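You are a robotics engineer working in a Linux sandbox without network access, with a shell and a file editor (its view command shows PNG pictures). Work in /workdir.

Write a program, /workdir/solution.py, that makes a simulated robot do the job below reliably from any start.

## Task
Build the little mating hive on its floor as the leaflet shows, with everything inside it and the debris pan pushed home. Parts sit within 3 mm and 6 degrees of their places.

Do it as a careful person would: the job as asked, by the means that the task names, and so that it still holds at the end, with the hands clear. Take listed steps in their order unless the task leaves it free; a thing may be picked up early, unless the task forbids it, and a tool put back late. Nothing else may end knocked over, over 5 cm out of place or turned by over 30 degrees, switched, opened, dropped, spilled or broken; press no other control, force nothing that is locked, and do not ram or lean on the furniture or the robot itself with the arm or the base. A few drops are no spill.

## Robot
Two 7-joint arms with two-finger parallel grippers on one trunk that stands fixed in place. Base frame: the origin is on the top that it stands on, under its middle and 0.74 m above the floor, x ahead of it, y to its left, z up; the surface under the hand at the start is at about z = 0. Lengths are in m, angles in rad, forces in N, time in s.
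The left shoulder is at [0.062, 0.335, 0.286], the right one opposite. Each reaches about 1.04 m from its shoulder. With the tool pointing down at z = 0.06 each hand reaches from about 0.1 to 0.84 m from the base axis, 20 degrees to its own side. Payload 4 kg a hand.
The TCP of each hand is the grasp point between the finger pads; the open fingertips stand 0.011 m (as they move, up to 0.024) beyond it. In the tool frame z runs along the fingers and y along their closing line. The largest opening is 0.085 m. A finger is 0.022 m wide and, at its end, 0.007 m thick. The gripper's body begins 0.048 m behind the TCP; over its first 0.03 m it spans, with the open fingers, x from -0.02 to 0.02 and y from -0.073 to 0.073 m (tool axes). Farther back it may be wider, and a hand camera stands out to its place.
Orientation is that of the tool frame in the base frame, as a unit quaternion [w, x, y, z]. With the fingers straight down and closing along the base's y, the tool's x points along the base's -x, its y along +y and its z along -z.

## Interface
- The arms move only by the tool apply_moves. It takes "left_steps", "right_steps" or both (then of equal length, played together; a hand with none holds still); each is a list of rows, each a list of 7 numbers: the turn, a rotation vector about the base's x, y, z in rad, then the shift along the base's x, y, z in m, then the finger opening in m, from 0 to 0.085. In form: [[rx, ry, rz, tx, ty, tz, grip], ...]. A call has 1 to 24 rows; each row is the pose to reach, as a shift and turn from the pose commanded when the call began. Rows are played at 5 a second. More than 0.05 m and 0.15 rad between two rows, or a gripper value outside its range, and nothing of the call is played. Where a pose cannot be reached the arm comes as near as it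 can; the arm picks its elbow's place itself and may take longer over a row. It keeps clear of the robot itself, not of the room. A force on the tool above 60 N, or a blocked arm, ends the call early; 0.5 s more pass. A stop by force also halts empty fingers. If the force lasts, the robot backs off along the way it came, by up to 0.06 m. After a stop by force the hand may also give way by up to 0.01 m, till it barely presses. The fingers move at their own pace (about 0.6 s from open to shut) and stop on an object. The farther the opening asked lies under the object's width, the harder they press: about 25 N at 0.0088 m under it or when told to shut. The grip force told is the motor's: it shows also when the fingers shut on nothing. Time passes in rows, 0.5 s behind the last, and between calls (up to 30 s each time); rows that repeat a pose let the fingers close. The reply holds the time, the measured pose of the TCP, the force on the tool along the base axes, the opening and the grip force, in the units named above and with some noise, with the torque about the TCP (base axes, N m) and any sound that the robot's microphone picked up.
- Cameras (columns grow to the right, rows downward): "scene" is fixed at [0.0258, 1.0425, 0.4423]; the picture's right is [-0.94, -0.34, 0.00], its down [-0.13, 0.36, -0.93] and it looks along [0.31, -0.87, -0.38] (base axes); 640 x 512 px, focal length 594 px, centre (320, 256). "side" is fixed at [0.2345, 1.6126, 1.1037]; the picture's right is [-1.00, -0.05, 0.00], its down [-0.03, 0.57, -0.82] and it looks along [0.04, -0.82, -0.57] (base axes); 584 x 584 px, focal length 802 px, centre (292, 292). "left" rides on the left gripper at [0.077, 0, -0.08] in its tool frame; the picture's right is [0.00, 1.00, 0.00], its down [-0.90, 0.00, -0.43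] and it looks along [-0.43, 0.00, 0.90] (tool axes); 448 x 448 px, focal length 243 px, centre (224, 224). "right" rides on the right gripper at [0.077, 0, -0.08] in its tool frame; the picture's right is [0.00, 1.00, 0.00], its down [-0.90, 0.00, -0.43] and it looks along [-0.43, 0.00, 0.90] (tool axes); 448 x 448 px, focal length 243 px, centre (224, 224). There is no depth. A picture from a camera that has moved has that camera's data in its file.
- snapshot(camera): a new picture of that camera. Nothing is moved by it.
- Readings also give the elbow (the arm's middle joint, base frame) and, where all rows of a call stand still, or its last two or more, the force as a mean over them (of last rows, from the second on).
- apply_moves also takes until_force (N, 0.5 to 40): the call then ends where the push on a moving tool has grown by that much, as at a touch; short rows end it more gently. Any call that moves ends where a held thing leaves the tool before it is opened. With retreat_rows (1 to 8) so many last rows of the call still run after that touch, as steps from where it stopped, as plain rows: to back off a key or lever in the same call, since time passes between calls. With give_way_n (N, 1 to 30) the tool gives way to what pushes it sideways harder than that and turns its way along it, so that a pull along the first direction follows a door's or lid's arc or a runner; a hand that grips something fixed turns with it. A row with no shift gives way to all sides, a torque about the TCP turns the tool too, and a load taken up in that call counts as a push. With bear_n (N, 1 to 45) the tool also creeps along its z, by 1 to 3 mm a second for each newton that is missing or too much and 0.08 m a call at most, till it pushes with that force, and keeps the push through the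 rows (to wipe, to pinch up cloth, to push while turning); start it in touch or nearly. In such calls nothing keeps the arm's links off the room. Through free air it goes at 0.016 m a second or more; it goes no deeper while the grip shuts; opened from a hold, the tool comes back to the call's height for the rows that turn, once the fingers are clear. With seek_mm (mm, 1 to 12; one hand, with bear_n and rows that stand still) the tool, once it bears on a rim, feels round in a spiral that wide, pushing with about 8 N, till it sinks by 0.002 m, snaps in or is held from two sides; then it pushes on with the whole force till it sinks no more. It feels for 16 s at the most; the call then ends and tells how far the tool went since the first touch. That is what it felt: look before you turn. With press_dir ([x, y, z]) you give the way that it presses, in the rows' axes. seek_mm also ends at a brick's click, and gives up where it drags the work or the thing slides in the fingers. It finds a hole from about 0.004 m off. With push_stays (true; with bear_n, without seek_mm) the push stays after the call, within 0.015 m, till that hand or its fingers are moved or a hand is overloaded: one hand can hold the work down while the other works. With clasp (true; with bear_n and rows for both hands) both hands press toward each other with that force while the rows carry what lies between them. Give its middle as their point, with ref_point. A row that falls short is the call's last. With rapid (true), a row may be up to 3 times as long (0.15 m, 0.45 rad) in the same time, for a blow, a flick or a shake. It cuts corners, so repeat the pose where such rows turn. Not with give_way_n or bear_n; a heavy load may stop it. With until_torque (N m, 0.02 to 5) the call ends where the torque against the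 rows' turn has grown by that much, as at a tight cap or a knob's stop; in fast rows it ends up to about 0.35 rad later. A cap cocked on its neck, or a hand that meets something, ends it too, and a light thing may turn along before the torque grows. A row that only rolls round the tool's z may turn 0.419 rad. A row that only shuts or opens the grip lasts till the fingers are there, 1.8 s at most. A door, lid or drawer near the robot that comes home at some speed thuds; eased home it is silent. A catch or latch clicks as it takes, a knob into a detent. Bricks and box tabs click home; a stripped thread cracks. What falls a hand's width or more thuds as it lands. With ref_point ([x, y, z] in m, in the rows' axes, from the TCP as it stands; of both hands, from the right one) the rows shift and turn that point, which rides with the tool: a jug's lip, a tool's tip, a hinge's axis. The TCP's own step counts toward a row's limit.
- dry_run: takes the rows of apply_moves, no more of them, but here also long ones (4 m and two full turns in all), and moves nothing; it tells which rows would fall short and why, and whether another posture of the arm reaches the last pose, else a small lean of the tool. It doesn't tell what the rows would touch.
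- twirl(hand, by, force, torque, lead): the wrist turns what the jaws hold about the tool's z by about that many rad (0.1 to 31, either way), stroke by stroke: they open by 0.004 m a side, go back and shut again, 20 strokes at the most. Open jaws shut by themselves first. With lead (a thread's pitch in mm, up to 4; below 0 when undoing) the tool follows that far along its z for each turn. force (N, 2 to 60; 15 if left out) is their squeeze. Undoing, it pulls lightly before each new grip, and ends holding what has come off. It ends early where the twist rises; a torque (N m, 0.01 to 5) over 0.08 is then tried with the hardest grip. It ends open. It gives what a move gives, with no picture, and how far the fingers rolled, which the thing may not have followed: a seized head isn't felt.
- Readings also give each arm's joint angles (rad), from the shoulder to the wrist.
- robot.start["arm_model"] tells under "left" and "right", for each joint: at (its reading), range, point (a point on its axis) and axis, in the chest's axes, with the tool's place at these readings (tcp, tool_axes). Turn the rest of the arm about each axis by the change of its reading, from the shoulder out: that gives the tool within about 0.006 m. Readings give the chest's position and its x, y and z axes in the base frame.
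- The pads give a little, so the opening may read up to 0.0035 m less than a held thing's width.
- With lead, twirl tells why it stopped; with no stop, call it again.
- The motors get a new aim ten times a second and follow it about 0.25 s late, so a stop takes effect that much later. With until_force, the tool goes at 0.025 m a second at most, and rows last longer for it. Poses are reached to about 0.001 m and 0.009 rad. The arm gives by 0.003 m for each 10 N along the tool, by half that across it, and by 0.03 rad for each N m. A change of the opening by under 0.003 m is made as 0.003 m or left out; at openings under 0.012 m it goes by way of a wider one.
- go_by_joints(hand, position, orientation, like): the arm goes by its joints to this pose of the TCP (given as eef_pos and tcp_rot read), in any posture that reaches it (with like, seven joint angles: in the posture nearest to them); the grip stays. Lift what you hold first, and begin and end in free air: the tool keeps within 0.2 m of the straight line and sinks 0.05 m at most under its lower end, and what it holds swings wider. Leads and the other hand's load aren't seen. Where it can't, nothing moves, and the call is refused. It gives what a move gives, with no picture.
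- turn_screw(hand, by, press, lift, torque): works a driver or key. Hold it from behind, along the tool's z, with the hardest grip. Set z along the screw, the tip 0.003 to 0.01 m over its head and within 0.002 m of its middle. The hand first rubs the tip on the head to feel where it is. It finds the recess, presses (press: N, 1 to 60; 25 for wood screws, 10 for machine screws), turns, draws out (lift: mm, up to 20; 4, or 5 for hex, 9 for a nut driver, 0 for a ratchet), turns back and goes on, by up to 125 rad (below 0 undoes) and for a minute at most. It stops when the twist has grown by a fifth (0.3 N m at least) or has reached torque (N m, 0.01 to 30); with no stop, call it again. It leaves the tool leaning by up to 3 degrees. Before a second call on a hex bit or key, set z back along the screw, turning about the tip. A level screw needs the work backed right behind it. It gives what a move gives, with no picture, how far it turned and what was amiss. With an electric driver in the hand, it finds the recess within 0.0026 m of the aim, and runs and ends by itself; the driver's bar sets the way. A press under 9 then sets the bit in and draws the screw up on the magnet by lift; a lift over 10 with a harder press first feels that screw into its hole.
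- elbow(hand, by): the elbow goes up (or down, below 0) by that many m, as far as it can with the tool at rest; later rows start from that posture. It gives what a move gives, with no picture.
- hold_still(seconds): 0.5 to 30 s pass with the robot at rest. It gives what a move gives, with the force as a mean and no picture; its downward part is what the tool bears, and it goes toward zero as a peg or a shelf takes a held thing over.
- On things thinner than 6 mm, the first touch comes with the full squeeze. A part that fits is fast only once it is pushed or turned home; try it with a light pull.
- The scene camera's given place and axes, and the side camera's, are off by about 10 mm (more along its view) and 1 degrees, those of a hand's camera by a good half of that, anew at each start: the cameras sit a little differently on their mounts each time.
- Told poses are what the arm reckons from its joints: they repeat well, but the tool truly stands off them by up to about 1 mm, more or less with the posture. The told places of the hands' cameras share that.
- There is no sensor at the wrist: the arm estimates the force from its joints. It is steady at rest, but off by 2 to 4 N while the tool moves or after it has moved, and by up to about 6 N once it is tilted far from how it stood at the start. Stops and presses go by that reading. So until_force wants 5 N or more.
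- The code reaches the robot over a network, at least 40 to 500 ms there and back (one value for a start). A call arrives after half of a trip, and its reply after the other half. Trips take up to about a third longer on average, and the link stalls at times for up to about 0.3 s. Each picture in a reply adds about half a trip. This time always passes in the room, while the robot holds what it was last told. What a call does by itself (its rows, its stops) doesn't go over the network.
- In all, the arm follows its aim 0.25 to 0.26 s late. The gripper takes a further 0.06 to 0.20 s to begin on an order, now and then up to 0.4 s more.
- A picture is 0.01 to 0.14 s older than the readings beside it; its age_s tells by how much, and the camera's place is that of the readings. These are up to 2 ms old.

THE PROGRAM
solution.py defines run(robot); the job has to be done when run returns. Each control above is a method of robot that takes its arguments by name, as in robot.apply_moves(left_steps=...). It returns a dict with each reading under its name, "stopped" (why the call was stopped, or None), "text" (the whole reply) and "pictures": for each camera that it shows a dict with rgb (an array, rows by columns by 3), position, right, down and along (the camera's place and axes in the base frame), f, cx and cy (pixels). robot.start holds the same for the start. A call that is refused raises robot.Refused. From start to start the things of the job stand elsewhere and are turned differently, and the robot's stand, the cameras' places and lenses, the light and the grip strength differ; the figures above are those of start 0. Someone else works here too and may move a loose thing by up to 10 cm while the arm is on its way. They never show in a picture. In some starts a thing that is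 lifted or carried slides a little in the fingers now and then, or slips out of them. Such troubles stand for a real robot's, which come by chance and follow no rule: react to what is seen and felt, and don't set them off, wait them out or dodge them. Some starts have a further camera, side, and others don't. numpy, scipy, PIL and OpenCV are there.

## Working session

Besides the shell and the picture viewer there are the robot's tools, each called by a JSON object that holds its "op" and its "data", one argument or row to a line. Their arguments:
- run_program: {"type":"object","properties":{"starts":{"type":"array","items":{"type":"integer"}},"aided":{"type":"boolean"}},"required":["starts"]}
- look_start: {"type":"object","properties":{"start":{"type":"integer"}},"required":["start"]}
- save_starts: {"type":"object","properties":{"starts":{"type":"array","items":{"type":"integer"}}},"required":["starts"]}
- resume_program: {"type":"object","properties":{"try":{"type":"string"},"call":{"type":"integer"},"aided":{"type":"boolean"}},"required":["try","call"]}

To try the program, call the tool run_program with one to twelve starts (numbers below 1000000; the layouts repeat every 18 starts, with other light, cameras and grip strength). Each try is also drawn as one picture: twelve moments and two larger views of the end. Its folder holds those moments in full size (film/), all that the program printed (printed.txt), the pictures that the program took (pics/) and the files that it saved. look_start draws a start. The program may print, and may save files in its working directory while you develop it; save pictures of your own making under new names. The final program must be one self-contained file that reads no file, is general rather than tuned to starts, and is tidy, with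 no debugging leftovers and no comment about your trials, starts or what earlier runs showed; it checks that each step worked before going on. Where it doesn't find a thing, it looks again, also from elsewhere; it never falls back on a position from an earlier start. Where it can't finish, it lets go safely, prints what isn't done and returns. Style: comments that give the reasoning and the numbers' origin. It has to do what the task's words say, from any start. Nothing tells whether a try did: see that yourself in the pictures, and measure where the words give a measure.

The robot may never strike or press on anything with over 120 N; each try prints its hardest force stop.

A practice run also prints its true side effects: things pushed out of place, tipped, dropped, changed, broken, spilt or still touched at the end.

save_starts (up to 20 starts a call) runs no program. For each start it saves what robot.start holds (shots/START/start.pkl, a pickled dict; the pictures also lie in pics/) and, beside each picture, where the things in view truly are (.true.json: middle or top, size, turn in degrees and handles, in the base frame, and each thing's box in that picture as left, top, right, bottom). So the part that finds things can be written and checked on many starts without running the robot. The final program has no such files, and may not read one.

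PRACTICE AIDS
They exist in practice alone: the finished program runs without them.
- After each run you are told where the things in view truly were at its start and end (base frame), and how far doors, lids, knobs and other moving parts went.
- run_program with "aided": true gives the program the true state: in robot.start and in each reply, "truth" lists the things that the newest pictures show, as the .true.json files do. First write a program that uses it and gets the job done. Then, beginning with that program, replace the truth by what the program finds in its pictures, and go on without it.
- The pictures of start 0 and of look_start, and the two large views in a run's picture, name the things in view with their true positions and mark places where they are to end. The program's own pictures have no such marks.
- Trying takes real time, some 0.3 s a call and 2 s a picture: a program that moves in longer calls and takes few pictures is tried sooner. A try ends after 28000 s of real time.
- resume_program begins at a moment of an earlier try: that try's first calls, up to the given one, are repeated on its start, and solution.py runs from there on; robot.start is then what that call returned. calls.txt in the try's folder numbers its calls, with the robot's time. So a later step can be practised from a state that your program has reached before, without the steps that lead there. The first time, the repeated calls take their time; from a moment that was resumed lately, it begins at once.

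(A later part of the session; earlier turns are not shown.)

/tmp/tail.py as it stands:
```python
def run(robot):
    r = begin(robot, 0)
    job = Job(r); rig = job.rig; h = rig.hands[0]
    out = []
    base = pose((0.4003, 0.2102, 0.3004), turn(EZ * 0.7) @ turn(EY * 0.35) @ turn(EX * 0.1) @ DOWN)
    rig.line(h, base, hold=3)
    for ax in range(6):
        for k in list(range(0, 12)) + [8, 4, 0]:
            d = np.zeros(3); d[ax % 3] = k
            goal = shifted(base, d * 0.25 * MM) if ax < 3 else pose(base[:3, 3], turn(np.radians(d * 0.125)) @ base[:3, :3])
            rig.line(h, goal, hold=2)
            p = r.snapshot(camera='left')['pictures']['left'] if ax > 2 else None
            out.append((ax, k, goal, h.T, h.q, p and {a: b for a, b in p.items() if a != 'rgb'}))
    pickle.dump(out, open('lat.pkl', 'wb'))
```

```bash
cd /workdir; sed -n 1,450p src/i_job.py
```

```text
# ----------------------------------------------------------------------------
# The job.
# ----------------------------------------------------------------------------
DOWN = np.diag([-1.0, 1, -1])
# How far under a thing's width the jaws are sent: 10 mm gives the full grip.
SQUEEZE = {CANDY: 3 * MM}
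# The things that stand safely on the bare table.
STABLE = FLOOR, PAN, FEEDER, CANDY, BLOCK, CROWN, CELL, ROOF
# Till the walls are found the arms keep between their own columns, and within 0.75 m.
CAGE = Shape(mirrored(box(900, (400, 900), (0, 1500), PLAIN), 1) + box((750, 900), 400, (0, 1500), PLAIN), spacing=1.0)
GROUND = Thing("ground", None, np.eye(4))
TRIES = 14
BY_TABLE, BY_HAND = "by way of the table", "from hand to hand"
# The slot is 14 mm high and the pan 12: the heights over its bottom at which the pan is tried.
PAN_LIFTS = 1.4 * MM, 2.2 * MM, 0.6 * MM, 3 * MM


def slab(height):
    """Stands for whatever hasn't been seen yet."""
    return Thing("unseen", Shape(box(1500, 1500, (0, height), PLAIN), spacing=1.0), np.eye(4))


class Job:
    def __init__(self, robot):
        self.world = World()
        self.rig = Rig(robot, self.world)
        self.floor = self.world.floor
        self.built, self.site, self.witness, self.pan_tries = [], None, None, 0
        # Of the held part: the step that puts it back, and by which way its grip is to be changed first.
        self.origin, self.staging = None, None
        self.failures = collections.Counter()

    # ---- Looking round ----

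    def survey(self):
        """Find everything, and learn the cameras' mounts from it."""
        world, rig = self.world, self.rig
        # Till the table has been seen, the hands stay high and the limbs over 200 mm.
        world.scene, world.unseen = [], [slab(200)]
        views = []
        for hand in rig.hands:
            rig.rise(hand, 0.42)
        # The hand that is farthest over on the other's side goes first.
        order = sorted(rig.hands, key=lambda h: h.T[1, 3] * np.sign(h.arm.shoulder[1]))
        for hand in order:
            posture = hand.arm.solve(pose((0.33, 0.2 * np.sign(hand.arm.shoulder[1]), 0.45), DOWN), 0)[0][0]
            rig.travel(hand, np.r_[posture[:6], 2.4 * np.sign(hand.q[6])])
        for hand in order:
            start = hand.q
            for quarter in range(4):
                rig.swing(hand, start - quarter * np.pi / 2 * np.sign(start[6]) * np.eye(7)[6])
                views.append(rig.picture(hand))
            hand.camera.learn_table(views[-4:])
        world.unseen = []
        world.find(world.room, views)
        self.first_calibration(views)
        self.search([world.room], views)
        world.square_room(views)
        self.search([world.floor, world.wall_rack, world.frame_rack, world.crown, world.pan, world.roof,
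                     world.feeder, world.candy, world.block, world.cell], views, [world.stand])
        # Close and slanting views of the floor fix the mounts along their lines of sight.
        corners = carry(self.floor.T, FLOOR.balls[:12, :3])
        for hand in order:
            for side in 1, -1:
                wanted = unit(EZ + side * 0.7 * EY)
                views.append(rig.look(corners, 0.27, [hand], lambda directions: 3 * (1 - directions @ wanted)))
        views = [view for view in views if view]
        self.calibrate(views)
        for thing in world.crown, *world.side_walls:
            world.orient(thing, views, world.scene)

    def first_calibration(self, views):
        """Learn the mounts roughly from the floor, which has the most edges, wherever it seems to be."""
        world, floor = self.world, self.floor
        floor.T = np.eye(4)
        for floor.T in likely_places(views, world.scene, [floor], world.on_table, 3):
            world.admit(floor)
            world.orient(floor, views, world.scene)
            if self.calibrate(views):
                return
            world.forget(floor)
            for view in views:
                view.camera.error, view.slip = np.zeros((2, 6))

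    def calibrate(self, views):
        """Learn the mounts from the floor, then from all that is known; tells whether the floor showed."""
        world = self.world
        locked = careful_fit(views, world.scene, {self.floor: standing(10 * MM, 0.1)}, [[self.floor]], mounts=True)
        world.orient(self.floor, locked, world.scene)
        parts = [thing for thing in world.scene if thing.shape in GRASPS]
        free = {thing.on or thing: standing(10 * MM, 0.1) for thing in parts}
        for thing in free:
            world.confirm(thing, views, False)
        free.update({thing: standing(0.5 * MM, 0.01) for thing in parts if thing.on})
        fit(views, world.scene, free, parts, (3, 2, 2, 1.5, 1.5, 1.5), mounts=True)
        for view in locked:
            view.camera.doubt = 2 * MM
        for view in views:
            view.mask_robot()
        return bool(locked)

    def search(self, things, views, optional=(), near=None):
        """Find these things in the views, looking further where the table has been seen worst."""
        world, rig = self.world, self.rig
        places = np.mgrid[-0.3:1.15:0.04, -1:1:0.04, 0.02:1].reshape(3, -1).T
        for _ in range(12):
            for thing in [*things, *optional]:
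                if thing not in world.scene and views:
                    world.find(thing, views, near)
            lost = [thing for thing in things if thing not in world.scene]
            spots = places[world.on_table(places[:, :2], 0.04)]
            spots = spots[room_from_things(np.c_[spots + 0.03 * EZ, 0 * spots[:, 0]][:, None], world.scene) > 0.03]
            spots = spots[room_from_balls(np.c_[spots, 0 * spots[:, 0]][:, None], np.vstack([POLE_BALLS] + [h.column() for h in rig.hands])) > 0.01]
            seen = np.zeros(len(spots))
            for view in views:
                points = carry(inverse(view.T), spots)
                seen += view.visible(points, world.scene) * (0.6 / np.linalg.norm(points, axis=1)) ** 2
            need = np.exp(-seen) * (1 if near is None else np.exp(-np.linalg.norm(spots - near[0], axis=1) ** 2 / near[1] ** 2))
            if not lost:
                return
            apart_squared = ((spots[:, None] - spots) ** 2).sum(2)
            middle = (np.exp(-apart_squared / 0.15 ** 2) @ need).argmax()
            patch = spots[np.argsort(apart_squared[middle] / need)[:12]]
            more = self.look_from_afar(patch + 0.15 * EZ, 0.25)
            views += more
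            places = places if more else places[np.linalg.norm(places - spots[middle], axis=1) > 0.15]
        raise Impasse("not found: " + ", ".join(thing.name for thing in lost))

    def look_from_afar(self, points, distance, dislike=None):
        """A list with a picture, if a camera gets there with the hands kept over whatever hasn't been seen."""
        world, rig = self.world, self.rig
        for hand in rig.hands:
            rig.rise(hand, 0.2 + (2 * hand.load.shape.radius if hand.load else 0))
        world.unseen = [slab(150)] + [Thing("unseen walls", CAGE, np.eye(4))] * (world.room not in world.scene)
        try:
            view = rig.look(points, distance, None, dislike)
        finally:
            world.unseen = []
        return [view] if view else []

    # ---- Choosing where to build ----

    def unplaced(self, shape):
        return [thing for thing in self.world.things if thing.shape is shape and thing not in self.built]

    def host(self, step):
        """The thing that has the step's seat."""
        return next((thing for thing in self.world.things if thing.shape is step.on), GROUND)

    def ways(self, step):
        return step.ways(self.host(step).T)

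    def takes(self, part, at=None, pinching=False):
        """Each hand's ways to take the part; those that have failed before are dearer."""
        choices = GRASPS[part.shape] + (pinches(part.shape) if pinching else [])
        return {hand: {grasp: found._replace(cost=found.cost + self.failures[hand, part] + self.failures[hand, grasp])
                       for grasp, found in takings(self.rig, hand, part, part.T if at is None else at, choices).items()}
                for hand in self.rig.hands}

    def rehearse(self, site, takes, limit):
        """What all the steps would cost with the floor at this site, as far as the limit."""
        poses = [(thing, thing.on, thing.at) for thing in self.world.things]
        self.floor.T, total, left = site, 0, list(takes)
        for step in STEPS:
            part = next(part for part in left if part.shape is step.shape)
            left.remove(part)
            ways = self.ways(step)
            transfer = best_transfer(self.rig, part, ways, takes[part])
            if transfer is None:
                # A part can be set down and taken afresh, if only some grasp brings it to its seat.
                possible = any(givings(self.rig, hand, part, ways, GRASPS[part.shape]) for hand in self.rig.hands)
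                total += 12 if possible and part.shape in STABLE else 40 if possible else np.inf
            else:
                total += min(transfer.cost, 12)
            part.on, part.at = self.host(step), step.seat
            if total > limit:
                break
        for thing, thing.on, thing.at in poses:
            pass
        return total

    def choose_site(self):
        """Where to build: where the floor is, if the job can be done there, else on free table.

        It needs room all round, and 150 mm before the slot for the pan and the hand that brings it.
        """
        world, rig = self.world, self.rig
        parts = [thing for thing in world.things if thing.shape in GRASPS and thing is not self.floor]
        takes = {part: self.takes(part) for part in parts}
        pan_way = [chain((x, -0.075, 0.008), (x, -0.19, 0.008), 0.012) for x in (-0.05, 0, 0.05)]
        hands_over = [(0, -0.215, 0.02, 0.01), (0, -0.215, 0.11, 0.03), (-0.13, 0, 0.13, 0.03)]
        balls = np.vstack([FLOOR.balls[:40] * [1, 1, 1, 0], *pan_way, hands_over])
        others = [thing for thing in world.scene if thing not in (self.floor, world.pan)]
        poses, costs = free_places(rig, level(self.floor.T), balls, others, 0.05, 24)
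        clear = room_from_things(placed(poses, FLOOR.balls), [world.pan], table=False) > 0.01
        here = self.floor.T
        # Moving the floor is reckoned as dear as setting a part down on the way.
        best, chosen = np.inf, here
        if len(poses) and not differ(poses[0], here, 2 * MM, 0.03):
            best = self.rehearse(here, takes, np.inf) - 8
        NOTE("site here", here, best, len(poses))
        floor_takes = self.takes(self.floor)
        for site in itertools.islice(spread_out(poses[clear], costs[clear]), 8):
            if best < 22:
                break
            transfer = best_transfer(rig, self.floor, self.ways(set_down(self.floor, site)), floor_takes)
            total = np.inf if transfer is None else transfer.cost + self.rehearse(site, takes, best - transfer.cost)
            NOTE("site", site, transfer and transfer.cost, total)
            if total < best:
                best, chosen = total, site
        if best == np.inf:
            raise Impasse("no place on the table has room to build in")
        return chosen

    # ---- Measuring ----

    def locate(self, hand, part):
        """Bring the part's pose, and its neighbours', up to date from the hand's camera."""
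        world = self.world
        views = [self.rig.picture(hand)]
        base = part.on or part
        if not world.find(base, views, (base.middle(), MOVED), True):
            raise Trouble(f"the {base.name} isn't where it was")
        if part.on:
            free = {base: standing(MM, 0.01), part: ASKEW if base is self.floor else IN_RACK}
            fit(views, world.scene, free, family(base, world.scene))
            NOTE("racked", part.name, part.T, support(views, world.scene, [part]))
        if part.shape in (SIDE_WALL, CROWN):
            world.orient(part, views, world.scene)
        world.refresh(views, part.middle(), [base])

    def pictures(self, hand):
        return [self.rig.picture(h) for h in (hand, self.witness) if h]

    def measure(self, views, part, host=GROUND, doubt=ASKEW):
        """Fit the part, held or just let go, and the host with all on it to the views; tells the part's support."""
        world, base, hand = self.world, host.on or host, self.holder()
        if hand and not hand.holds():
            raise Trouble(f"the {part.name} has slipped out")
        group = [thing for thing in family(base, world.scene) if thing is not part and base is not GROUND]
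        free = {thing: standing(5 * MM, 0.05) if thing is base else SEATED for thing in group}
        free[part] = IN_JAWS if hand else doubt
        for afresh in False, True:
            was = part.at, base.T
            base.T = level(base.T)
            if hand:
                hand.square_load()
            careful_fit(views, world.scene, free, [things for things in ([part], group) if things])
            found, ground = support(views, world.scene, [part]), support(views, world.scene, group)
            NOTE("measure", part.name, inverse(host.T) @ part.T, "in hand", (part.at - was[0])[:3, 3] * 1000, "base", (base.T - was[1])[:3, 3] * 1000,
                 np.array(found), np.array(ground), [round(support([v], world.scene, [part]).edges, 2) for v in views])
            moved, slid = ground.length > 300 and ground.edges < 0.45, hand and found.score < FAIR
            if afresh or not (moved or slid):
                break
            if moved and not world.find(base, views, (base.middle(), MOVED)):
                raise Trouble(f"the {base.name} isn't where it was")
            if slid:
                world.follow(part, views, 1.7 if hand.grasp.straight else 0.7)
        if hand and missing(found, part.shape):
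            raise Trouble(f"the {part.name} isn't seen in the jaws")
        return found

    def call_witness(self, hand, points, postures, anew=False):
        """Bring the other hand's camera to where it sees these points, clear of the hand's postures.

        A picture tells little along its line of sight.  The holder's own camera looks along
        the pads, so the witness looks across them; anew, it looks square to how it did before.
        """
        rig = self.rig
        across = unit([side * hand.T[:3, 1] + 0.7 * EZ for side in (1, -1)])
        before = unit((rig.other(hand).T @ MOUNT)[:3, 3] - points.mean(0))

        def dislike(directions):
            sights = np.linspace(0.01, 0.2, 20)[:, None, None, None] * directions[:, None] + points
            hidden = room_from_balls(np.concatenate([sights, 0 * sights[..., :1]], -1).transpose(1, 2, 0, 3), holder) < 2 * MM
            return 3 * (abs(directions @ before) if anew else 1 - (directions @ across.T).max(1)) + 2 * hidden.mean(1)

        holder = hand.arm.balls(postures[len(postures) // 2], hand.gap)[0]
        keep_off = hand.arm.balls(postures, WIDE, hand.load_balls()).reshape(-1, 4) + [0, 0, 0, 0.015]
        self.witness = rig.aim_camera(points, 0.15 + np.linalg.norm(points[0] - points.mean(0)), [rig.other(hand)], dislike, keep_off)
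        NOTE("witness", self.witness and (inverse(self.floor.T) @ self.witness.T @ MOUNT)[:3, 3] * 1000)

    # ---- Taking ----

    def grip(self, part, transfer):
        """Close the jaws on the part.  It is looked at twice on the way down, in case it has been moved."""
        rig, hand, grasp, plan = self.rig, transfer.hand, transfer.grasp, transfer.take
        NOTE("TAKE", part.name, hand.name, "lean", np.degrees(np.arccos(-grasp.tool[2, 2])), grasp.tool[:3, 3] * 1000, grasp.tool[:3, 1], "open", plan.opening * 1000, "cost", transfer.cost)
        planned, self.witness, hand.grasp = part.T, None, grasp
        on_part = inverse(planned) @ plan.way[0] @ grasp.tool
        rig.make_way(hand, plan.postures)
        rig.travel(hand, plan.postures[0], plan.opening)
        start, off = hand.aim, way_off(plan.way[0] @ grasp.tool, grasp.straight)
        try:
            for back in (plan.way[-1] - plan.way[0])[2, 3], 0.04, 0:
                goal = shifted(part.T @ on_part, off * back)
                # Fingers that reach down to the table may touch it a little early.
                if rig.line(hand, goal, until_force=7):
                    if back or differ(hand.T, goal, 2.5 * MM, 0.05):
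                        raise Trouble(f"the hand met something on its way to the {part.name}")
                    rig.line(hand, shifted(hand.aim, off * MM))
                if back:
                    self.locate(hand, part)
                    if differ(part.T, planned, 8 * MM, 0.12):
                        raise Trouble(f"the {part.name} has moved")
            self.close(hand, part, plan.opening)
        except Trouble:
            rig.line(hand, shifted(hand.aim, off * ((start - hand.aim)[:3, 3] @ off)))
            raise
        in_rack = part.on in (self.world.wall_rack, self.world.frame_rack)
        on_table = part.on is None and part.shape in STABLE and not differ(part.T, level(part.T), 2 * MM, 0.03)
        self.origin = set_down(part, part.at, part.on) if in_rack or on_table else None

    def close(self, hand, part, opening):
        """Shut the jaws on the part; they open again if they don't find its width."""
        self.rig.jaws(hand, hand.grasp.width - SQUEEZE.get(part.shape, 10 * MM))
        NOTE("gap", hand.gap * 1000, "of", hand.grasp.width * 1000)
        if not hand.holds():
            self.rig.jaws(hand, opening)
            raise Trouble(f"the jaws missed the {part.name}")

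    def take(self, part, transfer):
        """Pick the part up, and see how it lies in the jaws."""
        rig, hand, way = self.rig, transfer.hand, transfer.take.way
        self.grip(part, transfer)
        hand.take_over(part)
        hand.square_load((0, 1, 0, 1, 0, 1))
        start, gripped, hand.grasp = hand.aim, part.at, hand.grasp_as_it_is()
        first_bite = hand.bite()
        for height, row in (0.035, 0.007), ((way[-1] - way[0])[2, 3], 0.02):
            if rig.line(hand, shifted(start, EZ * height), row) or not hand.holds():
                raise Trouble(f"the {part.name} didn't come up")
        self.measure(self.pictures(hand), part)
        NOTE("lifted", np.linalg.norm((part.at @ inverse(gripped))[:3, 3]) * 1000, np.degrees(apart(part.at, gripped)[1]), first_bite, hand.bite())
        # A part that has slid out to the last 5 mm of the pads is gripped afresh.
        if hand.bite() < min(110, first_bite / 2):
            if self.origin:
                self.insert(hand, self.origin)
                raise Trouble(f"the {part.name} slid in the jaws")
            self.staging = self.staging or BY_TABLE

    def held_fit(self, hand, step):
        """The best way to bring what the hand holds, as it lies there, to the step's seat."""
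        grasp = hand.grasp_as_it_is()
        return givings(self.rig, hand, hand.load, self.ways(step), [grasp], least=-2 * MM).get(grasp)

    def let_go(self, hand, opening, carrier):
        """Open the jaws and draw the hand back; the part stays on the carrier (None: the table)."""
        hand.hand_over(carrier)
        self.rig.jaws(hand, opening)
        start, off = hand.aim, way_off(hand.aim, hand.grasp.straight)
        self.rig.line(hand, shifted(start, off * 0.03), 0.008)
        self.rig.line(hand, shifted(start, off * 0.08))

    def givings(self, part, step):
        """Each hand's ways to bring the part to the step's seat."""
        return {hand: givings(self.rig, hand, part, self.ways(step), GRASPS[part.shape]) for hand in self.rig.hands}

    def pass_on(self, hand, step):
        """Let the other hand take the held part by a grasp that leads on to the step's seat; tells whether there is one."""
        rig, part, taker = self.rig, hand.load, self.rig.other(hand)
        gives = self.givings(part, step)
        options = onward(part.shape, hand.grasp_as_it_is(), gives[taker], gives[hand])
        options.sort(key=lambda option: option[0] + self.failures[taker, option[1]])
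        for _, grasp in options[:12:2]:
            postures = meeting(rig, hand, grasp)
            if postures:
                break
        else:
            return False
        NOTE("PASS", part.name, hand.name, grasp.tool[:3, 3] * 1000, grasp.tool[:3, 2], options[0][0])
        self.failures[taker, grasp] += 1
        rig.travel(hand, postures[0][0])
        self.witness, taker.grasp, opening = None, grasp, grasp.width + PASSING_MARGIN
        planned = part.T
        self.measure(self.pictures(hand), part)
        if differ(part.T, planned, 8 * MM, 0.12):
            raise Trouble(f"the {part.name} has shifted in the jaws")
        rig.travel(taker, postures[1][1], opening)
        start, self.witness = taker.aim, taker
        try:
            for back in PASSING_BACKS[[2, 0]]:
                self.measure(self.pictures(hand), part)
                if differ(part.T, planned, 10 * MM, 0.15) or rig.line(taker, part.T @ grasp.tool @ back, until_force=7):
                    raise Trouble(f"the {taker.name} hand can't get at the {part.name}")
            self.close(taker, part, opening)
        except Trouble:
            rig.line(taker, start)
            raise
        hand.hand_over(None)
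        taker.take_over(part)
        taker.square_load((0, 1, 0, 1, 0, 1))
        taker.grasp, self.witness, self.staging = taker.grasp_as_it_is(), hand, None
        rig.jaws(hand, hand.grasp.width + PASSING_MARGIN)
        rig.line(hand, hand.aim @ PASSING_BACKS[-1], 0.01)
        self.measure(self.pictures(taker), part)
        return True

    # ---- Fitting a part ----

    def insert(self, hand, step):
        """Bring the held part down into the step's seat and let go of it."""
        rig, part, host = self.rig, hand.load, self.host(step)
        plan = self.held_fit(hand, step)
        if plan is None:
            raise Trouble(f"the {part.name} can't be brought there as it is held")
        end, mouth, hover, *free = inverse(host.T) @ plan.way
        planned, full = plan.way[0] @ inverse(part.at), (mouth - end)[2, 3]
        # A part that is to touch down is sent 1.5 mm too far.  The first 6 mm show whether it enters.
        deepest = full + 1.5 * MM * (step.drop == 0)
        first = min(deepest, 6 * MM)

        def tool(at, depth=0.0):
            return host.T @ shifted(at, -depth * EZ) @ inverse(part.at)

        def depth():
            """How far the highest of the leading corners has come past the mouth."""
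            return (carry(mouth, step.corners) - carry(inverse(host.T) @ part.T, step.corners))[:, 2].min()

        def gauge(twice=False):
            views = self.pictures(hand)
            if twice and self.witness:
                self.call_witness(hand, carry(host.T @ hover, step.corners), plan.postures, anew=True)
                views += self.pictures(None)
            self.measure(views, part, host)

        def enter():
            for attempt in range(8):
                # The broad parts hide their seats from the holder's camera.
                gauge(twice=part.shape in (CROWN, ROOF) or attempt % 2)
                # The pictures may be off by a few tenths of a millimetre, which is all the
                # play that the grooves have: so further tries scatter ever more widely.
                scatter = DICE.normal(0, 0.3 * MM * attempt ** 0.5, 3) * [1, 1, 0]
                rig.home_in(hand, tool(shifted(hover, scatter)), carry(part.at, step.corners), EZ)
                NOTE("lined up", attempt, inverse(host.T) @ part.T)
                stopped = rig.line(hand, shifted(hand.aim, -EZ * (first + (hover - mouth)[2, 3])), MM, until_force=6)
                # A part that lands on a rim may slide or turn in the jaws unfelt.
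                gauge()
                NOTE("entered", bool(stopped), depth() * 1000, hand.force)
                if depth() > min(full, first) - 2 * MM:
                    return
                rig.line(hand, tool(hover), 4 * MM)
            self.staging = BY_TABLE
            raise Trouble(f"the {part.name} won't go in")

        def sink():
            for _ in range(3):
                if depth() < full - 8 * MM:
                    rig.line(hand, tool(mouth, full - 4 * MM), until_force=10)
```

```bash
cd /workdir; sed -n 451,911p src/i_job.py
```

```text
                if depth() > full - 8 * MM:
                    rig.line(hand, tool(mouth, deepest), MM, until_force=7)
                NOTE("seated", depth() * 1000, inverse(host.T) @ part.T, hand.force)
                if depth() < full - 2 * MM:
                    gauge()
                if depth() > full - 2 * MM:
                    return
                rig.line(hand, tool(mouth, depth() - 3 * MM), 2 * MM)
            raise Trouble(f"the {part.name} sticks")

        self.witness = None
        rig.make_way(hand, plan.postures)
        rig.travel(hand, plan.postures[-1])
        if host is not GROUND:
            self.call_witness(hand, carry(host.T @ hover, step.corners), plan.postures)
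        gauge()
        if differ(tool(end), planned, 10 * MM, 0.12):
            raise Trouble(f"the way for the {part.name} has to be planned anew")
        try:
            for at in (*free[::-1], hover):
                if rig.line(hand, tool(at), until_force=8):
                    raise Trouble(f"the {part.name} met something on its way")
            if step.entry == 0:
                # One camera tells heights poorly, but the table is felt.
                rig.line(hand, tool(end, 8 * MM), 1.5 * MM, until_force=6)
            else:
                enter()
                if deepest > first:
                    sink()
        except Trouble:
            for at in [hover] * int(depth() > -4 * MM) + free:
                rig.line(hand, tool(at))
            raise
        self.let_go(hand, plan.opening, None if host is GROUND or step is PAN_BEFORE else host.on or host)
        # The part has sunk from where it was let go to its seat's level.
        part.T = level(part.T, host.T @ shifted(end, -step.drop * MM * EZ))

    def bring_fingers(self, part, way, choices):
        """Bring a hand to where it can begin to push the part along the way; tells the hand and the grasp."""
        rig = self.rig
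        options = [(plan, grasp, hand) for hand in rig.hands for grasp, plan in fits(rig, hand, part, way, choices, [(0, 0)]).items()]
        if not options:
            raise Impasse(f"no hand can push the {part.name}")
        plan, grasp, hand = min(options, key=lambda option: option[0].cost + travels(option[0].postures[-1] - option[2].q))
        NOTE("PUSH", hand.name, grasp.tool[:3, 3] * 1000, plan.cost)
        self.witness = None if self.witness is hand else self.witness
        rig.make_way(hand, plan.postures)
        rig.travel(hand, plan.postures[-1])
        return hand, grasp

    def centre_candy(self):
        """The candy falls the last 56 mm and may bounce 5 mm aside; then the fingertips draw it to the feeder's middle."""
        rig, candy, feeder = self.rig, self.world.candy, self.world.feeder
        view = rig.look(carry(feeder.T, CANDY.balls[:8, :3]), 0.2, None, lambda ways: 30 * (1 - ways[:, 2]) + 10 * abs(ways @ feeder.T[:3, 0]))
        if view is None:
            raise Trouble("no camera gets over the feeder")
        self.measure([view], feeder, self.floor, SEATED)
        self.world.find_candy(view)
        off = (candy.T - feeder.T)[:3, 3] * [1, 1, 0]
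        NOTE("CANDY", (inverse(feeder.T) @ candy.T)[:3, 3] * 1000)
        if np.linalg.norm(off) < 1.6 * MM:
            return
        start = shifted(level(feeder.T, candy.T), off)
        hand, grasp = self.bring_fingers(candy, np.array([shifted(start, -off), start, shifted(start, 0.1 * EZ)]), PRESSES)
        rig.jaws(hand, grasp.width)
        try:
            if rig.line(hand, start @ grasp.tool, until_force=6) or not rig.line(hand, shifted(hand.aim, -8 * MM * EZ), 0.5 * MM, until_force=5):
                raise Trouble("the fingers didn't come down on the candy")
            # The arm gives by 0.3 mm for each newton: so this presses with 8 N.
            rig.line(hand, shifted(hand.aim, -2.5 * MM * EZ), MM)
            NOTE("   pressed", hand.force, inverse(feeder.T) @ hand.T)
            rig.line(hand, shifted(hand.aim, -off - 0.5 * MM * unit(off)), MM, hold=2)
            NOTE("   drawn", hand.force, inverse(feeder.T) @ hand.T)
            candy.T = shifted(candy.T, -off)
        finally:
            rig.line(hand, shifted(hand.aim, 6 * MM * EZ), 2 * MM)
            rig.line(hand, shifted(hand.aim, 0.1 * EZ))
            rig.jaws(hand, WIDE)
        raise Trouble(f"the candy lay {np.linalg.norm(off) / MM:.1f} mm off the feeder's middle")

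    # ---- The pan ----

    def pan_within(self, side, angle, nearest, farthest):
        """Whether the pan lies this well in line with its slot, with its nose between these depths in it."""
        at = inverse(self.floor.T) @ self.world.pan.T
        depth = at[1, 3] + PAN.most[1] - FLOOR.least[1]
        return at[2, 2] > 0.995 and at[2, 3] < 0.01 and abs(at[0, 3]) < side and abs(yaw_of(at)) < angle and nearest < depth < farthest

    def pan_started(self):
        return self.pan_within(5 * MM, 0.1, 4 * MM, 0.12)

    def start_pan(self):
        """Lift the pan from before its slot and put its nose in.

        The slot leaves 1 mm of play each way, and the loose floor gives way to a miss unfelt.
        Pictures tell heights no better than that, but a lift from the table is exact.
        """
        rig, pan, floor = self.rig, self.world.pan, self.floor
        inside = shifted(PAN_STARTED, EZ * PAN_LIFTS[self.pan_tries % len(PAN_LIFTS)])
        before, nose = shifted(inside, -14 * MM * EY), np.array([PAN.most * [side, 1, 0.2] for side in (1, -1)])
        transfer = best_transfer(rig, pan, [floor.T @ np.array([inside, before])], self.takes(pan))
        if transfer is None:
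            raise Trouble("no hand can bring the debris pan into its slot")
        self.grip(pan, transfer)
        hand, self.pan_tries = transfer.hand, self.pan_tries + 1
        try:
            # A hand with a load isn't sent out of the other's way; but the pan is measured as lying on the table.
            hand.take_over(pan)
            self.call_witness(hand, carry(pan.T, nose), np.array([hand.q, *transfer.give.postures]))
            hand.hand_over(None)
            pan.T = level(pan.T)
            self.seen_near(self.pictures(hand), pan, floor, standing(3 * MM, 0.05))
            hand.take_over(pan)
            # The pads lay the knob flat against themselves, but leave it turned as it is.
            pan.at = pose(rotation=turn(np.cross(pan.at[:3, 2], unit(pan.at[:3, 2] * [1, 0, 1])))) @ pan.at
            hand.grasp = hand.grasp_as_it_is()
            NOTE("pan gripped", inverse(floor.T) @ pan.T)
            rig.line(hand, shifted(hand.aim, EZ * inside[2, 3]), 2 * MM)
            rig.home_in(hand, level(floor.T) @ before @ inverse(pan.at), carry(pan.at, nose), floor.T[:3, 1])
            NOTE("lined up", inverse(floor.T) @ pan.T)
            rig.line(hand, shifted(hand.aim, (floor.T @ (inside - before))[:3, 3]), 2 * MM, until_force=6)
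            self.measure(self.pictures(hand), pan, floor)
            if not self.pan_started():
                rig.line(hand, shifted(hand.aim, -8 * MM * floor.T[:3, 1]), 4 * MM)
                rig.line(hand, shifted(hand.aim, -EZ * inside[2, 3]), 2 * MM, until_force=6)
                raise Trouble("the debris pan missed its slot")
        finally:
            self.let_go(hand, transfer.give.opening, None)
            pan.T = level(pan.T)

    def push_home(self):
        """Push the pan by its knob to the back of the slot, where the floor gives way by a few mm; tells the hand."""
        rig, pan = self.rig, self.world.pan
        start = shifted(PAN_HOME, EY * ((inverse(self.floor.T) @ pan.T - PAN_HOME)[1, 3] - 3 * MM))
        places = np.array([PAN_HOME, start, shifted(start, 0.06 * EZ)])
        expected = pan.T
        hand, grasp = self.bring_fingers(pan, self.floor.T @ places, PUSHES)
        self.seen_near(self.pictures(hand), pan, self.floor)
        if not self.pan_started() or math.dist(pan.T[:2, 3], expected[:2, 3]) > 4 * MM:
            raise Trouble("the debris pan isn't where it was let go")
        rig.jaws(hand, grasp.width)
        home, behind, _ = self.floor.T @ places @ grasp.tool
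        inward = self.floor.T[:3, 1]
        try:
            if rig.line(hand, behind, until_force=7):
                raise Trouble("the hand met something on its way to the debris pan")
            rig.line(hand, shifted(home, 7 * MM * inward), 3 * MM, until_force=12)
            pan.on, pan.at = self.floor, PAN_HOME
            rig.line(hand, shifted(hand.aim, -10 * MM * inward))
        finally:
            rig.line(hand, shifted(hand.aim, 0.08 * EZ))
            rig.jaws(hand, WIDE)
        return hand

    def place_pan(self):
        pan = self.world.pan
        if pan.on is self.floor and self.looks_seated(pan, PAN_IN):
            return
        if self.holder() or not self.pan_within(8 * MM, 0.15, -0.03, 0.12):
            self.settle_floor()
            self.locate(*self.deliver(PAN_BEFORE))
        if not self.pan_started():
            self.start_pan()
        self.check(self.pictures(self.push_home()), pan, PAN_IN)

    # ---- Checking ----

    def seen_near(self, views, part, host, doubt=ASKEW):
        """Measure a part that has been let go; if it doesn't show where it should, it has to be looked for."""
        found = self.measure(views, part, host, doubt)
        if missing(found, part.shape):
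            part.fix_to(None)
            self.world.forget(part)
            raise Trouble(f"the {part.name} isn't where it was let go")
        return found

    def check(self, views, part, step):
        """See that the part lies in the step's seat, and count it as built in."""
        def astray():
            # The job allows 3 mm and 6 degrees.  The candy is drawn to its place afterwards.
            return part.shape is not CANDY and differ(part.T, seat, 2.7 * MM, np.pi if part.shape is CELL else 0.08)

        world, host = self.world, self.host(step)
        found = self.seen_near(views, part, host, IN_SLOT if part.shape is PAN else ASKEW)
        if part.shape in (SIDE_WALL, CROWN):
            world.orient(part, views, world.scene)
        seat, fitted = min(host.T @ np.array(step.seats), key=lambda at: apart(part.T, at)[1]), part.T
        NOTE("CHECK", part.name, apart(fitted, seat)[0] * 1000, np.degrees(apart(fitted, seat)[1]), np.array(found))
        if astray() and not differ(fitted, seat, 0.02, 0.2):
            # The fit may have settled on the neighbours' edges, and surely has if it lies under the seat.
            part.T, sunk = seat, fitted[2, 3] < seat[2, 3] - 2 * MM
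            fit(views, world.scene, {part: 2 * SEATED}, family(host.on or host, world.scene), (2.5, 2, 1.5, 1.5))
            NOTE("   as seated", support(views, world.scene, [part]).score, apart(part.T, seat)[0] * 1000)
            if support(views, world.scene, [part]).score < (FAIR if sunk else found.score - 0.03):
                part.T = fitted
        if astray():
            distance, angle = apart(part.T, seat)
            raise Trouble(f"the {part.name} sits {distance / MM:.1f} mm and {math.degrees(angle):.0f} degrees off its place")
        self.built.append(part)

    def look_twice(self, part):
        """Pictures of the part from two directions, as square to each other as may be."""
        def dislike(directions):
            if views:
                return 3 * abs(directions @ unit(views[0].T[:3, 3] - part.middle()))
            # The feeder is looked at end on, to see which end is open.
            return 8 * (1 - abs(directions @ part.T[:3, 2])) * (part.shape is FEEDER)

        views = []
        for _ in range(2):
            view = self.rig.look(carry(part.T, part.shape.balls[:30, :3]), 0.14 + part.shape.radius, None, dislike)
            views += [view] if view else []
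        return views

    def looks_seated(self, part, step):
        """Look afresh at a part that seemed to sit badly, before it is taken out again."""
        try:
            self.check(self.look_twice(part), part, step)
        except Trouble:
            if part not in self.world.scene:
                raise
        return part in self.built

    # ---- The whole ----

    def holder(self):
        return next((hand for hand in self.rig.hands if hand.load), None)

    def detour(self, part, takes, step=None, limit=np.inf):
        """The cost of a way by a free place on the table, the step to that place, and the transfer there.

        With a step, the part must get on from there to that seat, at a cost under the limit.  It
        is stood upright if that can be done; else a fallen part is laid down as it lies, or on a side.
        """
        rig, options = self.rig, []
        others = [thing for thing in self.world.scene if thing is not part and thing.on is not part]
        for lying_down, rest in enumerate([level(part.T), part.shape.rested(part.T), *RESTS.get(part.shape, UPRIGHT)[1:]]):
            if options or lying_down and rest[2, 2] > 0.9:
                break
            spots = spread_out(*free_places(rig, rest, part.shape.balls[:30], others, 0.07, 8))
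            for tried, spot in enumerate(itertools.islice(spots, 400)):
                first = best_transfer(rig, part, self.ways(set_down(part, spot)), takes)
                second = first and best_transfer(rig, part, self.ways(step or set_down(part, spot)), self.takes(part, spot, lying_down > 0))
                if second:
                    options.append((first.cost + second.cost if second.cost < limit else np.inf, set_down(part, spot), first))
                if len(options) == 8 or tried > 40 and (options or part.T[2, 2] < 0.9):
                    break
        return min([(np.inf, None, None), *options], key=lambda option: option[0])

    def plan(self, step):
        """A part for the step, its transfer (or None), and by which way its grip is to be changed (or None)."""
        # One that sits badly in the hive comes first, then one that lies loose, perhaps on its twins.
        ranked = collections.defaultdict(list)
        for part in self.unplaced(step.shape):
            ranked[0 if part.on is self.floor else 1 if part.on is None else 2].append(part)
        for _, parts in sorted(ranked.items()):
            best = np.inf, parts[0], None, None
            for pinching in False, True:
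                for part in parts:
                    best = min([best, *self.options(step, part, self.takes(part, pinching=pinching), best[0])], key=lambda option: option[0])
                if best[0] < 18:
                    break
            # Nothing else goes into a seat that has a part in it.
            if best[2] or any(math.dist(part.T[:3, 3], self.ways(step)[0][0, :3, 3]) < 0.02 for part in parts):
                break
        return best[1:]

    def options(self, step, part, takes, limit):
        """Costs, with what plan tells, for bringing the part to the step's seat: straight, or
        where that is dear or can't be done, by way of the table or the other hand."""
        direct = best_transfer(self.rig, part, self.ways(step), takes)
        if direct:
            limit = min(limit, direct.cost)
            yield direct.cost, part, direct, None
        if limit > 11 and part.shape in STABLE and any(takes.values()):
            cost, _, transfer = self.detour(part, takes, step, limit - 6)
            limit = min(limit, cost + 3)
            yield cost + 3, part, transfer, BY_TABLE
        if limit > 18 and any(takes.values()):
            gives = self.givings(part, step)
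            for hand, take in takes.items():
                for grasp in sorted(take, key=lambda grasp: grasp.cost + take[grasp].cost)[:60:3]:
                    for cost, _ in onward(part.shape, grasp, gives[self.rig.other(hand)], gives[hand])[:1]:
                        cost += grasp.cost + take[grasp].cost
                        yield cost, part, Transfer(hand, grasp, take[grasp], None, cost), BY_HAND

    def fetch(self, step):
        """Take a part for the step, or else a loose part that is in its way; tells the hand."""
        world = self.world
        wanted, transfer, self.staging = part, _, _ = self.plan(step)
        ends = np.array([wanted.middle(), self.ways(step)[0][0, :3, 3]])
        for other in [thing for thing in world.scene if thing.shape in STABLE and thing.on is None and thing not in (wanted, self.floor)]:
            if transfer is None and other.shape.distance(carry(inverse(other.T), ends)).min() < 0.15:
                world.forget(other)
                freed = self.plan(step)[1]
                world.admit(other)
                part, transfer, self.staging = other, freed and self.detour(other, self.takes(other))[2], BY_TABLE
        if transfer is None:
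            raise Impasse(f"no hand can bring the {wanted.name} to its place")
        try:
            self.take(part, transfer)
        except Trouble:
            self.failures.update({(transfer.hand, part): 0.3, (transfer.hand, transfer.grasp): 0.3, part: 1})
            # A loose part that fails again may not lie as it is thought to: it is looked at from all round.
            if part.on is None and self.failures[part] % 2 == 0:
                world.forget(part)
            raise
        return transfer.hand

    def put_aside(self, hand, step=None):
        """Set the held part where it can be taken afresh, for the step if there is one; tells whether there is such a place."""
        part, aside = hand.load, None
        if part.shape in STABLE:
            aside = self.detour(part, {hand: {hand.grasp_as_it_is(): Fit(None, hand.q[None], 0, 0)}}, step)[1]
        aside = aside or self.origin and self.held_fit(hand, self.origin) and self.origin
        if aside:
            self.insert(hand, aside)
            self.locate(hand, part)
        return bool(aside)

    def deliver(self, step):
        """Bring a part to the step's seat, changing the grip on it where that is needed; tells the hand and the part."""
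        for _ in range(5):
            hand = self.holder() or self.fetch(step)
            part = hand.load
            if not self.staging and self.held_fit(hand, step):
                self.insert(hand, step)
                return hand, part
            by_table = self.staging == BY_TABLE if self.staging else part.shape in STABLE
            changes = (self.put_aside, self.pass_on) if by_table else (self.pass_on, self.put_aside)
            if not (any(change(hand, step) for change in changes) if part.shape is step.shape else self.put_aside(hand)):
                # With no other grip to be had, this one has to do.
                self.staging = None
        raise Trouble(f"no grip brings the {part.name} to its place")

    def settle_floor(self):
        """Have the floor stand where the job can be done, also if someone has moved it."""
        def astray():
            return self.site is None or differ(self.floor.T, self.site, 0.03, 0.3)

        hand = self.holder()
        if hand is None and astray():
            self.site = self.choose_site()
        if hand.load is self.floor if hand else astray():
            self.locate(*self.deliver(set_down(self.floor, self.site)))

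    def place(self, step):
        if not any(part.on is self.floor and self.looks_seated(part, step) for part in self.unplaced(step.shape)):
            hand, part = self.deliver(step)
            self.check(self.pictures(hand), part, step)

    def reseat(self, part, views):
        """Whether the part has dropped into its rack or a seat that was below it; then it rides on that again."""
        was = part.T
        for step in (step for step in (self.origin, *STEPS[1:], PAN_IN) if step and step.on and step.shape is part.shape):
            host = self.host(step)
            for at in host.T @ np.array(step.seats):
                filled = any(other.shape is part.shape and not differ(other.T, at, 0.01, np.pi) for other in self.world.scene if other is not part)
                if not filled and not differ(level(was, at), at, 0.025, np.pi if part.shape is CELL else 0.5):
                    part.T = at
                    self.world.admit(part)
                    if self.measure(views, part, host).score > SURE:
                        part.fix_to(host.on or host)
                        return True
                    self.world.forget(part)
        part.T = was
        return False

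    def look_for(self, thing):
        """Find a thing that has fallen or been moved, and see what it has done to its neighbours.

        It is looked for from three sides, and then from more and ever farther round.
        """
        world, views, was = self.world, [], thing.middle() * [1, 1, 0]
        square = 0.06 * np.array([[*corner, 0.5] for corner in CORNERS])
        for attempt in range(10):
            place = thing.middle() * [1, 1, 0] + (attempt > 3) * turn(EZ * 2.4 * attempt) @ EX * 0.025 * attempt
            sights = unit(np.reshape([view.T[:3, 3] - place for view in views[-3:]], (-1, 3)))
            views += self.look_from_afar(place + square, 0.32, lambda ways: 3 * ((ways @ sights.T).clip(0) ** 4).sum(1) + 2 * abs(ways[:, 2] - 0.8))
            if attempt < 2 or len(views) < 2:
                continue
            if attempt == 2:
                world.refresh(views, was, [])
            if thing.shape not in GRASPS or thing is self.floor:
                # A rack is known by its parts; if those have been knocked over, it stands where it did.
                if world.find(thing, views, (was, 0.25)) or attempt > 3 and thing is not self.floor:
                    world.admit(thing)
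            elif not self.reseat(thing, views) and world.hunt(thing, views[-5:], 0.2 + 0.02 * attempt):
                # Close pictures tell its ways round apart.
                views += self.look_twice(thing)
                world.hunt(thing, views[-4:], 0.06)
            if thing in world.scene:
                return world.review(views, thing.middle(), [thing, *self.built])
        self.search([thing], views, near=(was, 0.3))

    def recover(self):
        """Look for what has been lost from the jaws or from sight."""
        world, hand = self.world, self.holder()
        if hand and not hand.holds():
            world.forget(hand.load)
            self.let_go(hand, hand.grasp.width + 12 * MM, None)
        for thing in world.things:
            if thing.on is None and thing not in world.scene and thing is not world.stand:
                self.look_for(thing)

    def persist(self, action, *arguments):
        """Try a step again after each trouble, up to TRIES times."""
        tries = 0
        while True:
            try:
                if tries and action != self.survey:
                    self.recover()
                return action(*arguments)
            except Trouble as trouble:
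                NOTE("TROUBLE", trouble)
                tries += trouble.tries
                if tries >= TRIES:
                    raise

    def carry_out(self, step):
        if step is PAN_BEFORE:
            return self.persist(self.place_pan)
        self.persist(self.place, step)
        if step is CANDY_IN:
            try:
                self.persist(self.centre_candy)
            except Trouble as trouble:
                # That is no reason to leave the rest unbuilt.
                print(f"The candy may lie over 3 mm aside in the feeder: {trouble}.")

    def build(self):
        self.persist(self.survey)
        for step in STEPS:
            self.carry_out(step)

    def stand_back(self):
        """Put down what is still held, and draw the arms up out of the way."""
        rig, hand = self.rig, self.holder()
        if hand and hand.holds():
            with contextlib.suppress(Trouble):
                self.put_aside(hand)
        if hand and hand.load:
            # With nowhere to take it, the part is lowered till it rests.
            if hand.holds():
                rig.line(hand, shifted(hand.aim, -EZ * hand.aim[2, 3]), until_force=6)
            self.let_go(hand, hand.grasp.width + 12 * MM, None)
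        for hand in rig.hands:
            if self.floor in self.world.scene:
                rig.park(hand, np.array([[*self.floor.middle(), 0.25]]))


def run(robot):
    job = Job(robot)
    try:
        job.build()
    except Trouble as trouble:
        print(f"Stopped: {trouble}.")
    with contextlib.suppress(Trouble):
        job.stand_back()
    left = [thing.name for step in dict.fromkeys(step.shape for step in STEPS) for thing in job.unplaced(step)]
    print("Not in place: " + ", ".join(left) + "." if left else "The hive is built.")
```

```bash
cd /workdir; cp -r src /tmp/src_028; cat dev/ed.py; cat dev/hook.py | head -80; cat dev/tail.py; cat /tmp/kf2_1.txt; python3 -c "import pyflakes" ; python3 -c "import pycodestyle"; awk '{ if (length($0) > 140) n++ } END { print n }' src/*.py; awk '{ if (length($0) > 120) n++ } END { print n }' src/*.py
```

```text
import os
def path(f): return '/workdir/src/'+[x for x in os.listdir('/workdir/src') if x.split('_')[0]==f][0]
def sub(f,a,b):
    f=path(f); s=open(f).read(); assert s.count(a)==1,(f,s.count(a),a); open(f,'w').write(s.replace(a,b))
def cut(f,a,b,new):
    """replace from a up to (not including) b"""
    f=path(f); s=open(f).read(); assert s.count(a)==1,(f,s.count(a),a); i=s.index(a); j=s.index(b,i+1) if b else len(s); open(f,'w').write(s[:i]+new+s[j:])

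# ======== development hooks (not part of the final program) ========
import pickle, time, os, sys, io, traceback
np.set_printoptions(precision=4, suppress=True, linewidth=200)
_F = None; _J = [None]
def NOTE(*a):
    def f(x):
        if isinstance(x, np.ndarray) and x.shape == (4, 4): return '<%.1f %.1f %.1f yaw %.2f tilt %.2f>' % (*(x[:3, 3] * 1000), np.degrees(yaw_of(x)), np.degrees(np.arccos(min(1, abs(x[2, 2])))))
        if isinstance(x, (float, np.floating)): return '%.3g' % x
        return str(x)
    if _F: _F.write('[%d] ' % _R.n + ' '.join(f(x) for x in a) + '\n'); _F.flush()
class Rec:
    def __init__(s, r, n=0):
        s.r = r; s.start = r.start; s.Refused = r.Refused; s.n = n; s.truth = {}; s.f = open('rec.pkl', 'wb')
        s.dump(('start', {}, {k: v for k, v in r.start.items() if k != 'pictures'}))
    def dump(s, x):
        if s.f: pickle.dump(x, s.f); s.f.flush()
    def __getattr__(s, name):
        def call(**kw):
            s.n += 1
            try: rep = getattr(s.r, name)(**kw)
            except s.Refused as e:
                s.n -= 1; NOTE('REFUSED', name, e, kw if name == 'go_by_joints' else ''); raise
            s.dump((name, kw, {**rep, 'pictures': {c: {k: v for k, v in p.items() if k != 'rgb'} for c, p in rep.get('pictures', {}).items()}}))
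            if rep.get('stopped'): NOTE('stopped', name, rep['stopped'])
            if 'truth' in rep: s.truth = rep['truth']
            s.last = rep
            return rep
        return call
_SHAPES = {k: v for k, v in list(globals().items()) if isinstance(v, Shape)}
def save_job(job, name):
    class P(pickle.Pickler):
        def persistent_id(s, o):
            if isinstance(o, Rec): return 'robot'
            if isinstance(o, Shape):
                for k, v in _SHAPES.items():
                    if v is o: return k
            if isinstance(o, type) and globals().get(o.__name__) is o: return o.__name__
    with open(name, 'wb') as f: P(f).dump(job)
def load_job(name, robot):
    class U(pickle.Unpickler):
        def persistent_load(s, k): return robot if k == 'robot' else globals()[k]
    _J[0] = U(open(name, 'rb')).load(); return _J[0]
def checkpoint(job, tag):
    NOTE('CHECKPOINT', tag, 'cpu %.0f' % time.process_time(), 'wall %.0f' % (time.time() - _T0)); save_job(job, 'ck_%d.pkl' % _R.n)
def begin(robot, n=0):
    global _F, _R, _T0
    _F = open('notes.txt', 'w'); _R = Rec(robot, n); _T0 = time.time()
    return _R
def _wrap():
    m, p, l = Job.measure, Rig.picture, Job.locate
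    def picture(s, hand):
        v = p(s, hand); v.n = _R.n; return v
    def measure(s, views, part, host=GROUND, *a):
        if _F: save_job((s, [v.n for v in views], part, None if host is GROUND else host), 'm_%d.pkl' % _R.n)
        return m(s, views, part, host, *a)
    def locate(s, hand, part):
        if _F: save_job((s, [_R.n + 2], part, None), 'l_%d.pkl' % (_R.n + 2))
        return l(s, hand, part)
    h = World.hunt
    def hunt(s, part, views, reach):
        if _F: save_job((_J[0], [v.n for v in views], part, None), 'h_%d.pkl' % _R.n)
        return h(s, part, views, reach)
    i = Job.__init__
    def init(s, robot): i(s, robot); _J[:] = [s]
    Job.measure, Rig.picture, Job.locate, World.hunt, Job.__init__ = measure, picture, locate, hunt, init
_wrap()
class _Over(Exception): pass
def run(robot):
    r = begin(robot, 0)
    persist = Job.recover
    def recover(s):
        if r.n > 1500: raise _Over('too many calls')
        persist(s)
    Job.recover = recover
    try:
        job = Job(r); job.persist(job.survey)
        for t in job.world.scene: NOTE('is', t.name, t.T)
        for h in job.rig.hands: NOTE(h.name, h.camera.error * 1000)
        checkpoint(job, 'survey')
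        for step in STEPS:
            job.carry_out(step)
            checkpoint(job, 'after ' + job.built[-1].name)
        print('DONE', len(job.built))
    except Exception as e:
        NOTE(traceback.format_exc()); print('FAILED', e)
        save_job(job, 'fail.pkl')
    try: job.stand_back()
    except Exception as e: NOTE(traceback.format_exc())
(5, 1, 'x', 511) feeder [ 0.41 -0.42] ok 2s take(r x69 c6)
(11, 1, 'y', 950) feeder [0.02 0.1 ] ok 165s take(r z85 c6) take(r y26 c8)
(0, 1, 'y', 144) feeder [ 0.4  -0.37] ok 14s take(l y26 c9) take(l x69 c0)
(11, 2, 'x', 948) candy [ 0.   -0.15] ok 56s take(l x56 c0) take(l x56 c4) take(l x56 c1)
(1, 2, 'y', 311) candy [ 0.04 -0.11] ok 15s take(l y85 c6) take(r x56 c1)
(15, 4, 'x', 423) entrance wall [0.03 0.15] ok 8s take(r x54 c14) pass(7)
(1, 5, 'x', 827) side wall [0.43 0.32] ok 10s take(l x36 c14) pass(7)
(1, 6, 'X', 409) side wall [0.43 0.29] ok 7s take(l x36 c14) pass(7)
(7, 7, 'f', 549) excluder [0.1  0.17] ok 6s take(r z32 c14) pass(7)
(0, 8, 'y', 27) entrance block [0.44 0.64] ok 16s take(l y74 c8)
(15, 8, 'x', 753) entrance block [-0.08  0.45] ok 254s take(l x36 c15) pass(12)
(11, 9, 'f', 538) frame [0.33 0.06] ok 10s take(r z30 c13) pass(8)
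(11, 11, 'f', 329) frame [0.1  0.14] ok 9s take(r y30 c13) pass(8)
(5, 13, 'c', 788) queen cell [0.09 0.42] ok 3s take(l y46 c4)
(0, 13, 'c', 303) queen cell [0.18 0.47] ok 28s take(l y46 c4) take(r y46 c4)
(0, 13, 'u', 453) queen cell [0.26 0.44] ok 94s take(l x46 c13) pass(11)
(15, 12, '0', 134) crown board [0.29 0.56] ok 11s take(l x38 c0)
(3, 14, '0', 403) roof [0.74 0.07] ok 3s take(l x84 c1)
(15, 1, 'x', 203) feeder [-0.03 -0.49] ok 10s take(r x69 c5) take(l x69 c0)
(5, 1, 'y', 262) feeder [ 0.47 -0.37] ok 23s take(r y26 c9) take(r x69 c0)
(0, 1, 'y', 750) feeder [ 0.4  -0.38] ok 13s take(r y26 c10) take(l x69 c0)
(0, 2, 'x', 280) candy [ 0.15 -0.37] ok 85s take(r x56 c4) take(r x56 c4) take(l x56 c1)
(5, 2, 'y', 485) candy [ 0.09 -0.2 ] ok 16s take(r y85 c13)
(0, 4, 'x', 980) entrance wall [0.14 0.15] ok 8s take(r x54 c14) pass(7)
(11, 5, 'x', 961) side wall [ 0.64 -0.03] ok 9s take(r x37 c18) pass(10)
(0, 6, 'X', 724) side wall [0.31 0.48] ok 7s take(l x37 c18) pass(10)
(3, 7, 'f', 541) excluder [ 0.75 -0.37] ok 6s take(r z32 c16) pass(7)
(15, 8, 'y', 276) entrance block [-0.08  0.41] ok 35s take(l y74 c6) take(l y74 c2)
(11, 8, 'x', 160) entrance block [0.72 0.32] ok 285s take(l x36 c14) pass(12)
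(3, 9, 'f', 969) frame [ 0.69 -0.29] ok 9s take(r z32 c13) pass(8)
(3, 11, 'f', 516) frame [ 0.69 -0.33] ok 12s take(r z32 c13) pass(8)
(3, 13, 'c', 115) queen cell [-0.08 -0.13] ok 5s take(r y46 c4)
(3, 13, 'c', 623) queen cell [-0.11 -0.06] GAVE UP 2s !no hand can bring the queen cell to its 
(5, 13, 'u', 776) queen cell [0.14 0.34] GAVE UP 2s !no hand can bring the queen cell to its 
(3, 12, '0', 613) crown board [0.2  0.07] ok 4s take(r x38 c0)
(11, 14, '0', 917) roof [ 0.22 -0.  ] ok 2s take(l y38 c0)
(3, 1, 'x', 39) feeder [0.72 0.08] ok 69s take(l x69 c1) take(r x69 c5)
(11, 1, 'y', 528) feeder [0.05 0.18] ok 144s take(r z85 c5) take(r y26 c8)
(15, 1, 'y', 459) feeder [-0.03 -0.48] ok 9s take(l y26 c10)
(3, 2, 'x', 62) candy [0.59 0.01] ok 80s take(r x56 c0) take(l x56 c5) take(r x56 c1)
(5, 2, 'y', 641) candy [ 0.11 -0.19] ok 31s take(l y85 c13) pass(7)
(11, 4, 'x', 852) entrance wall [0.76 0.34] ok 7s take(l x54 c14) pass(7)
(1, 5, 'x', 592) side wall [0.44 0.36] ok 8s take(l x69 c18) pass(10)
(11, 6, 'X', 260) side wall [ 0.74 -0.01] ok 7s take(r x36 c14) pass(7)
(3, 7, 'f', 839) excluder [ 0.73 -0.03] GAVE UP 7s !no hand can bring the excluder to its pl
(7, 8, 'y', 509) entrance block [0.74 0.05] ok 33s take(l y74 c6) take(l y74 c2)
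(7, 8, 'x', 510) entrance block [ 0.75 -0.03] ok 39s take(l x36 c4) take(l y74 c2)
(15, 9, 'f', 753) frame [ 0.31 -0.16] ok 11s take(l z32 c13) pass(8)
(0, 11, 'f', 147) frame [ 0.23 -0.4 ] ok 12s take(r z32 c14) pass(8)
(5, 13, 'c', 819) queen cell [0.18 0.36] ok 28s take(l y30 c5) take(r y46 c4)
(0, 13, 'c', 683) queen cell [0.18 0.52] ok 2s take(r y46 c4)
(11, 13, 'u', 787) queen cell [0.54 0.08] ok 63s take(r x46 c12) pass(11)
(15, 12, '0', 191) crown board [0.28 0.54] ok 7s take(l x38 c1)
(5, 14, '0', 802) roof [ 0.4  -0.59] ok 3s take(r y38 c0)
21
95Traceback (most recent call last):
  File "<string>", line 1, in <module>
    import pyflakes
ModuleNotFoundError: No module named 'pyflakes'
Traceback (most recent call last):
  File "<string>", line 1, in <module>
    import pycodestyle
ModuleNotFoundError: No module named 'pycodestyle'
```

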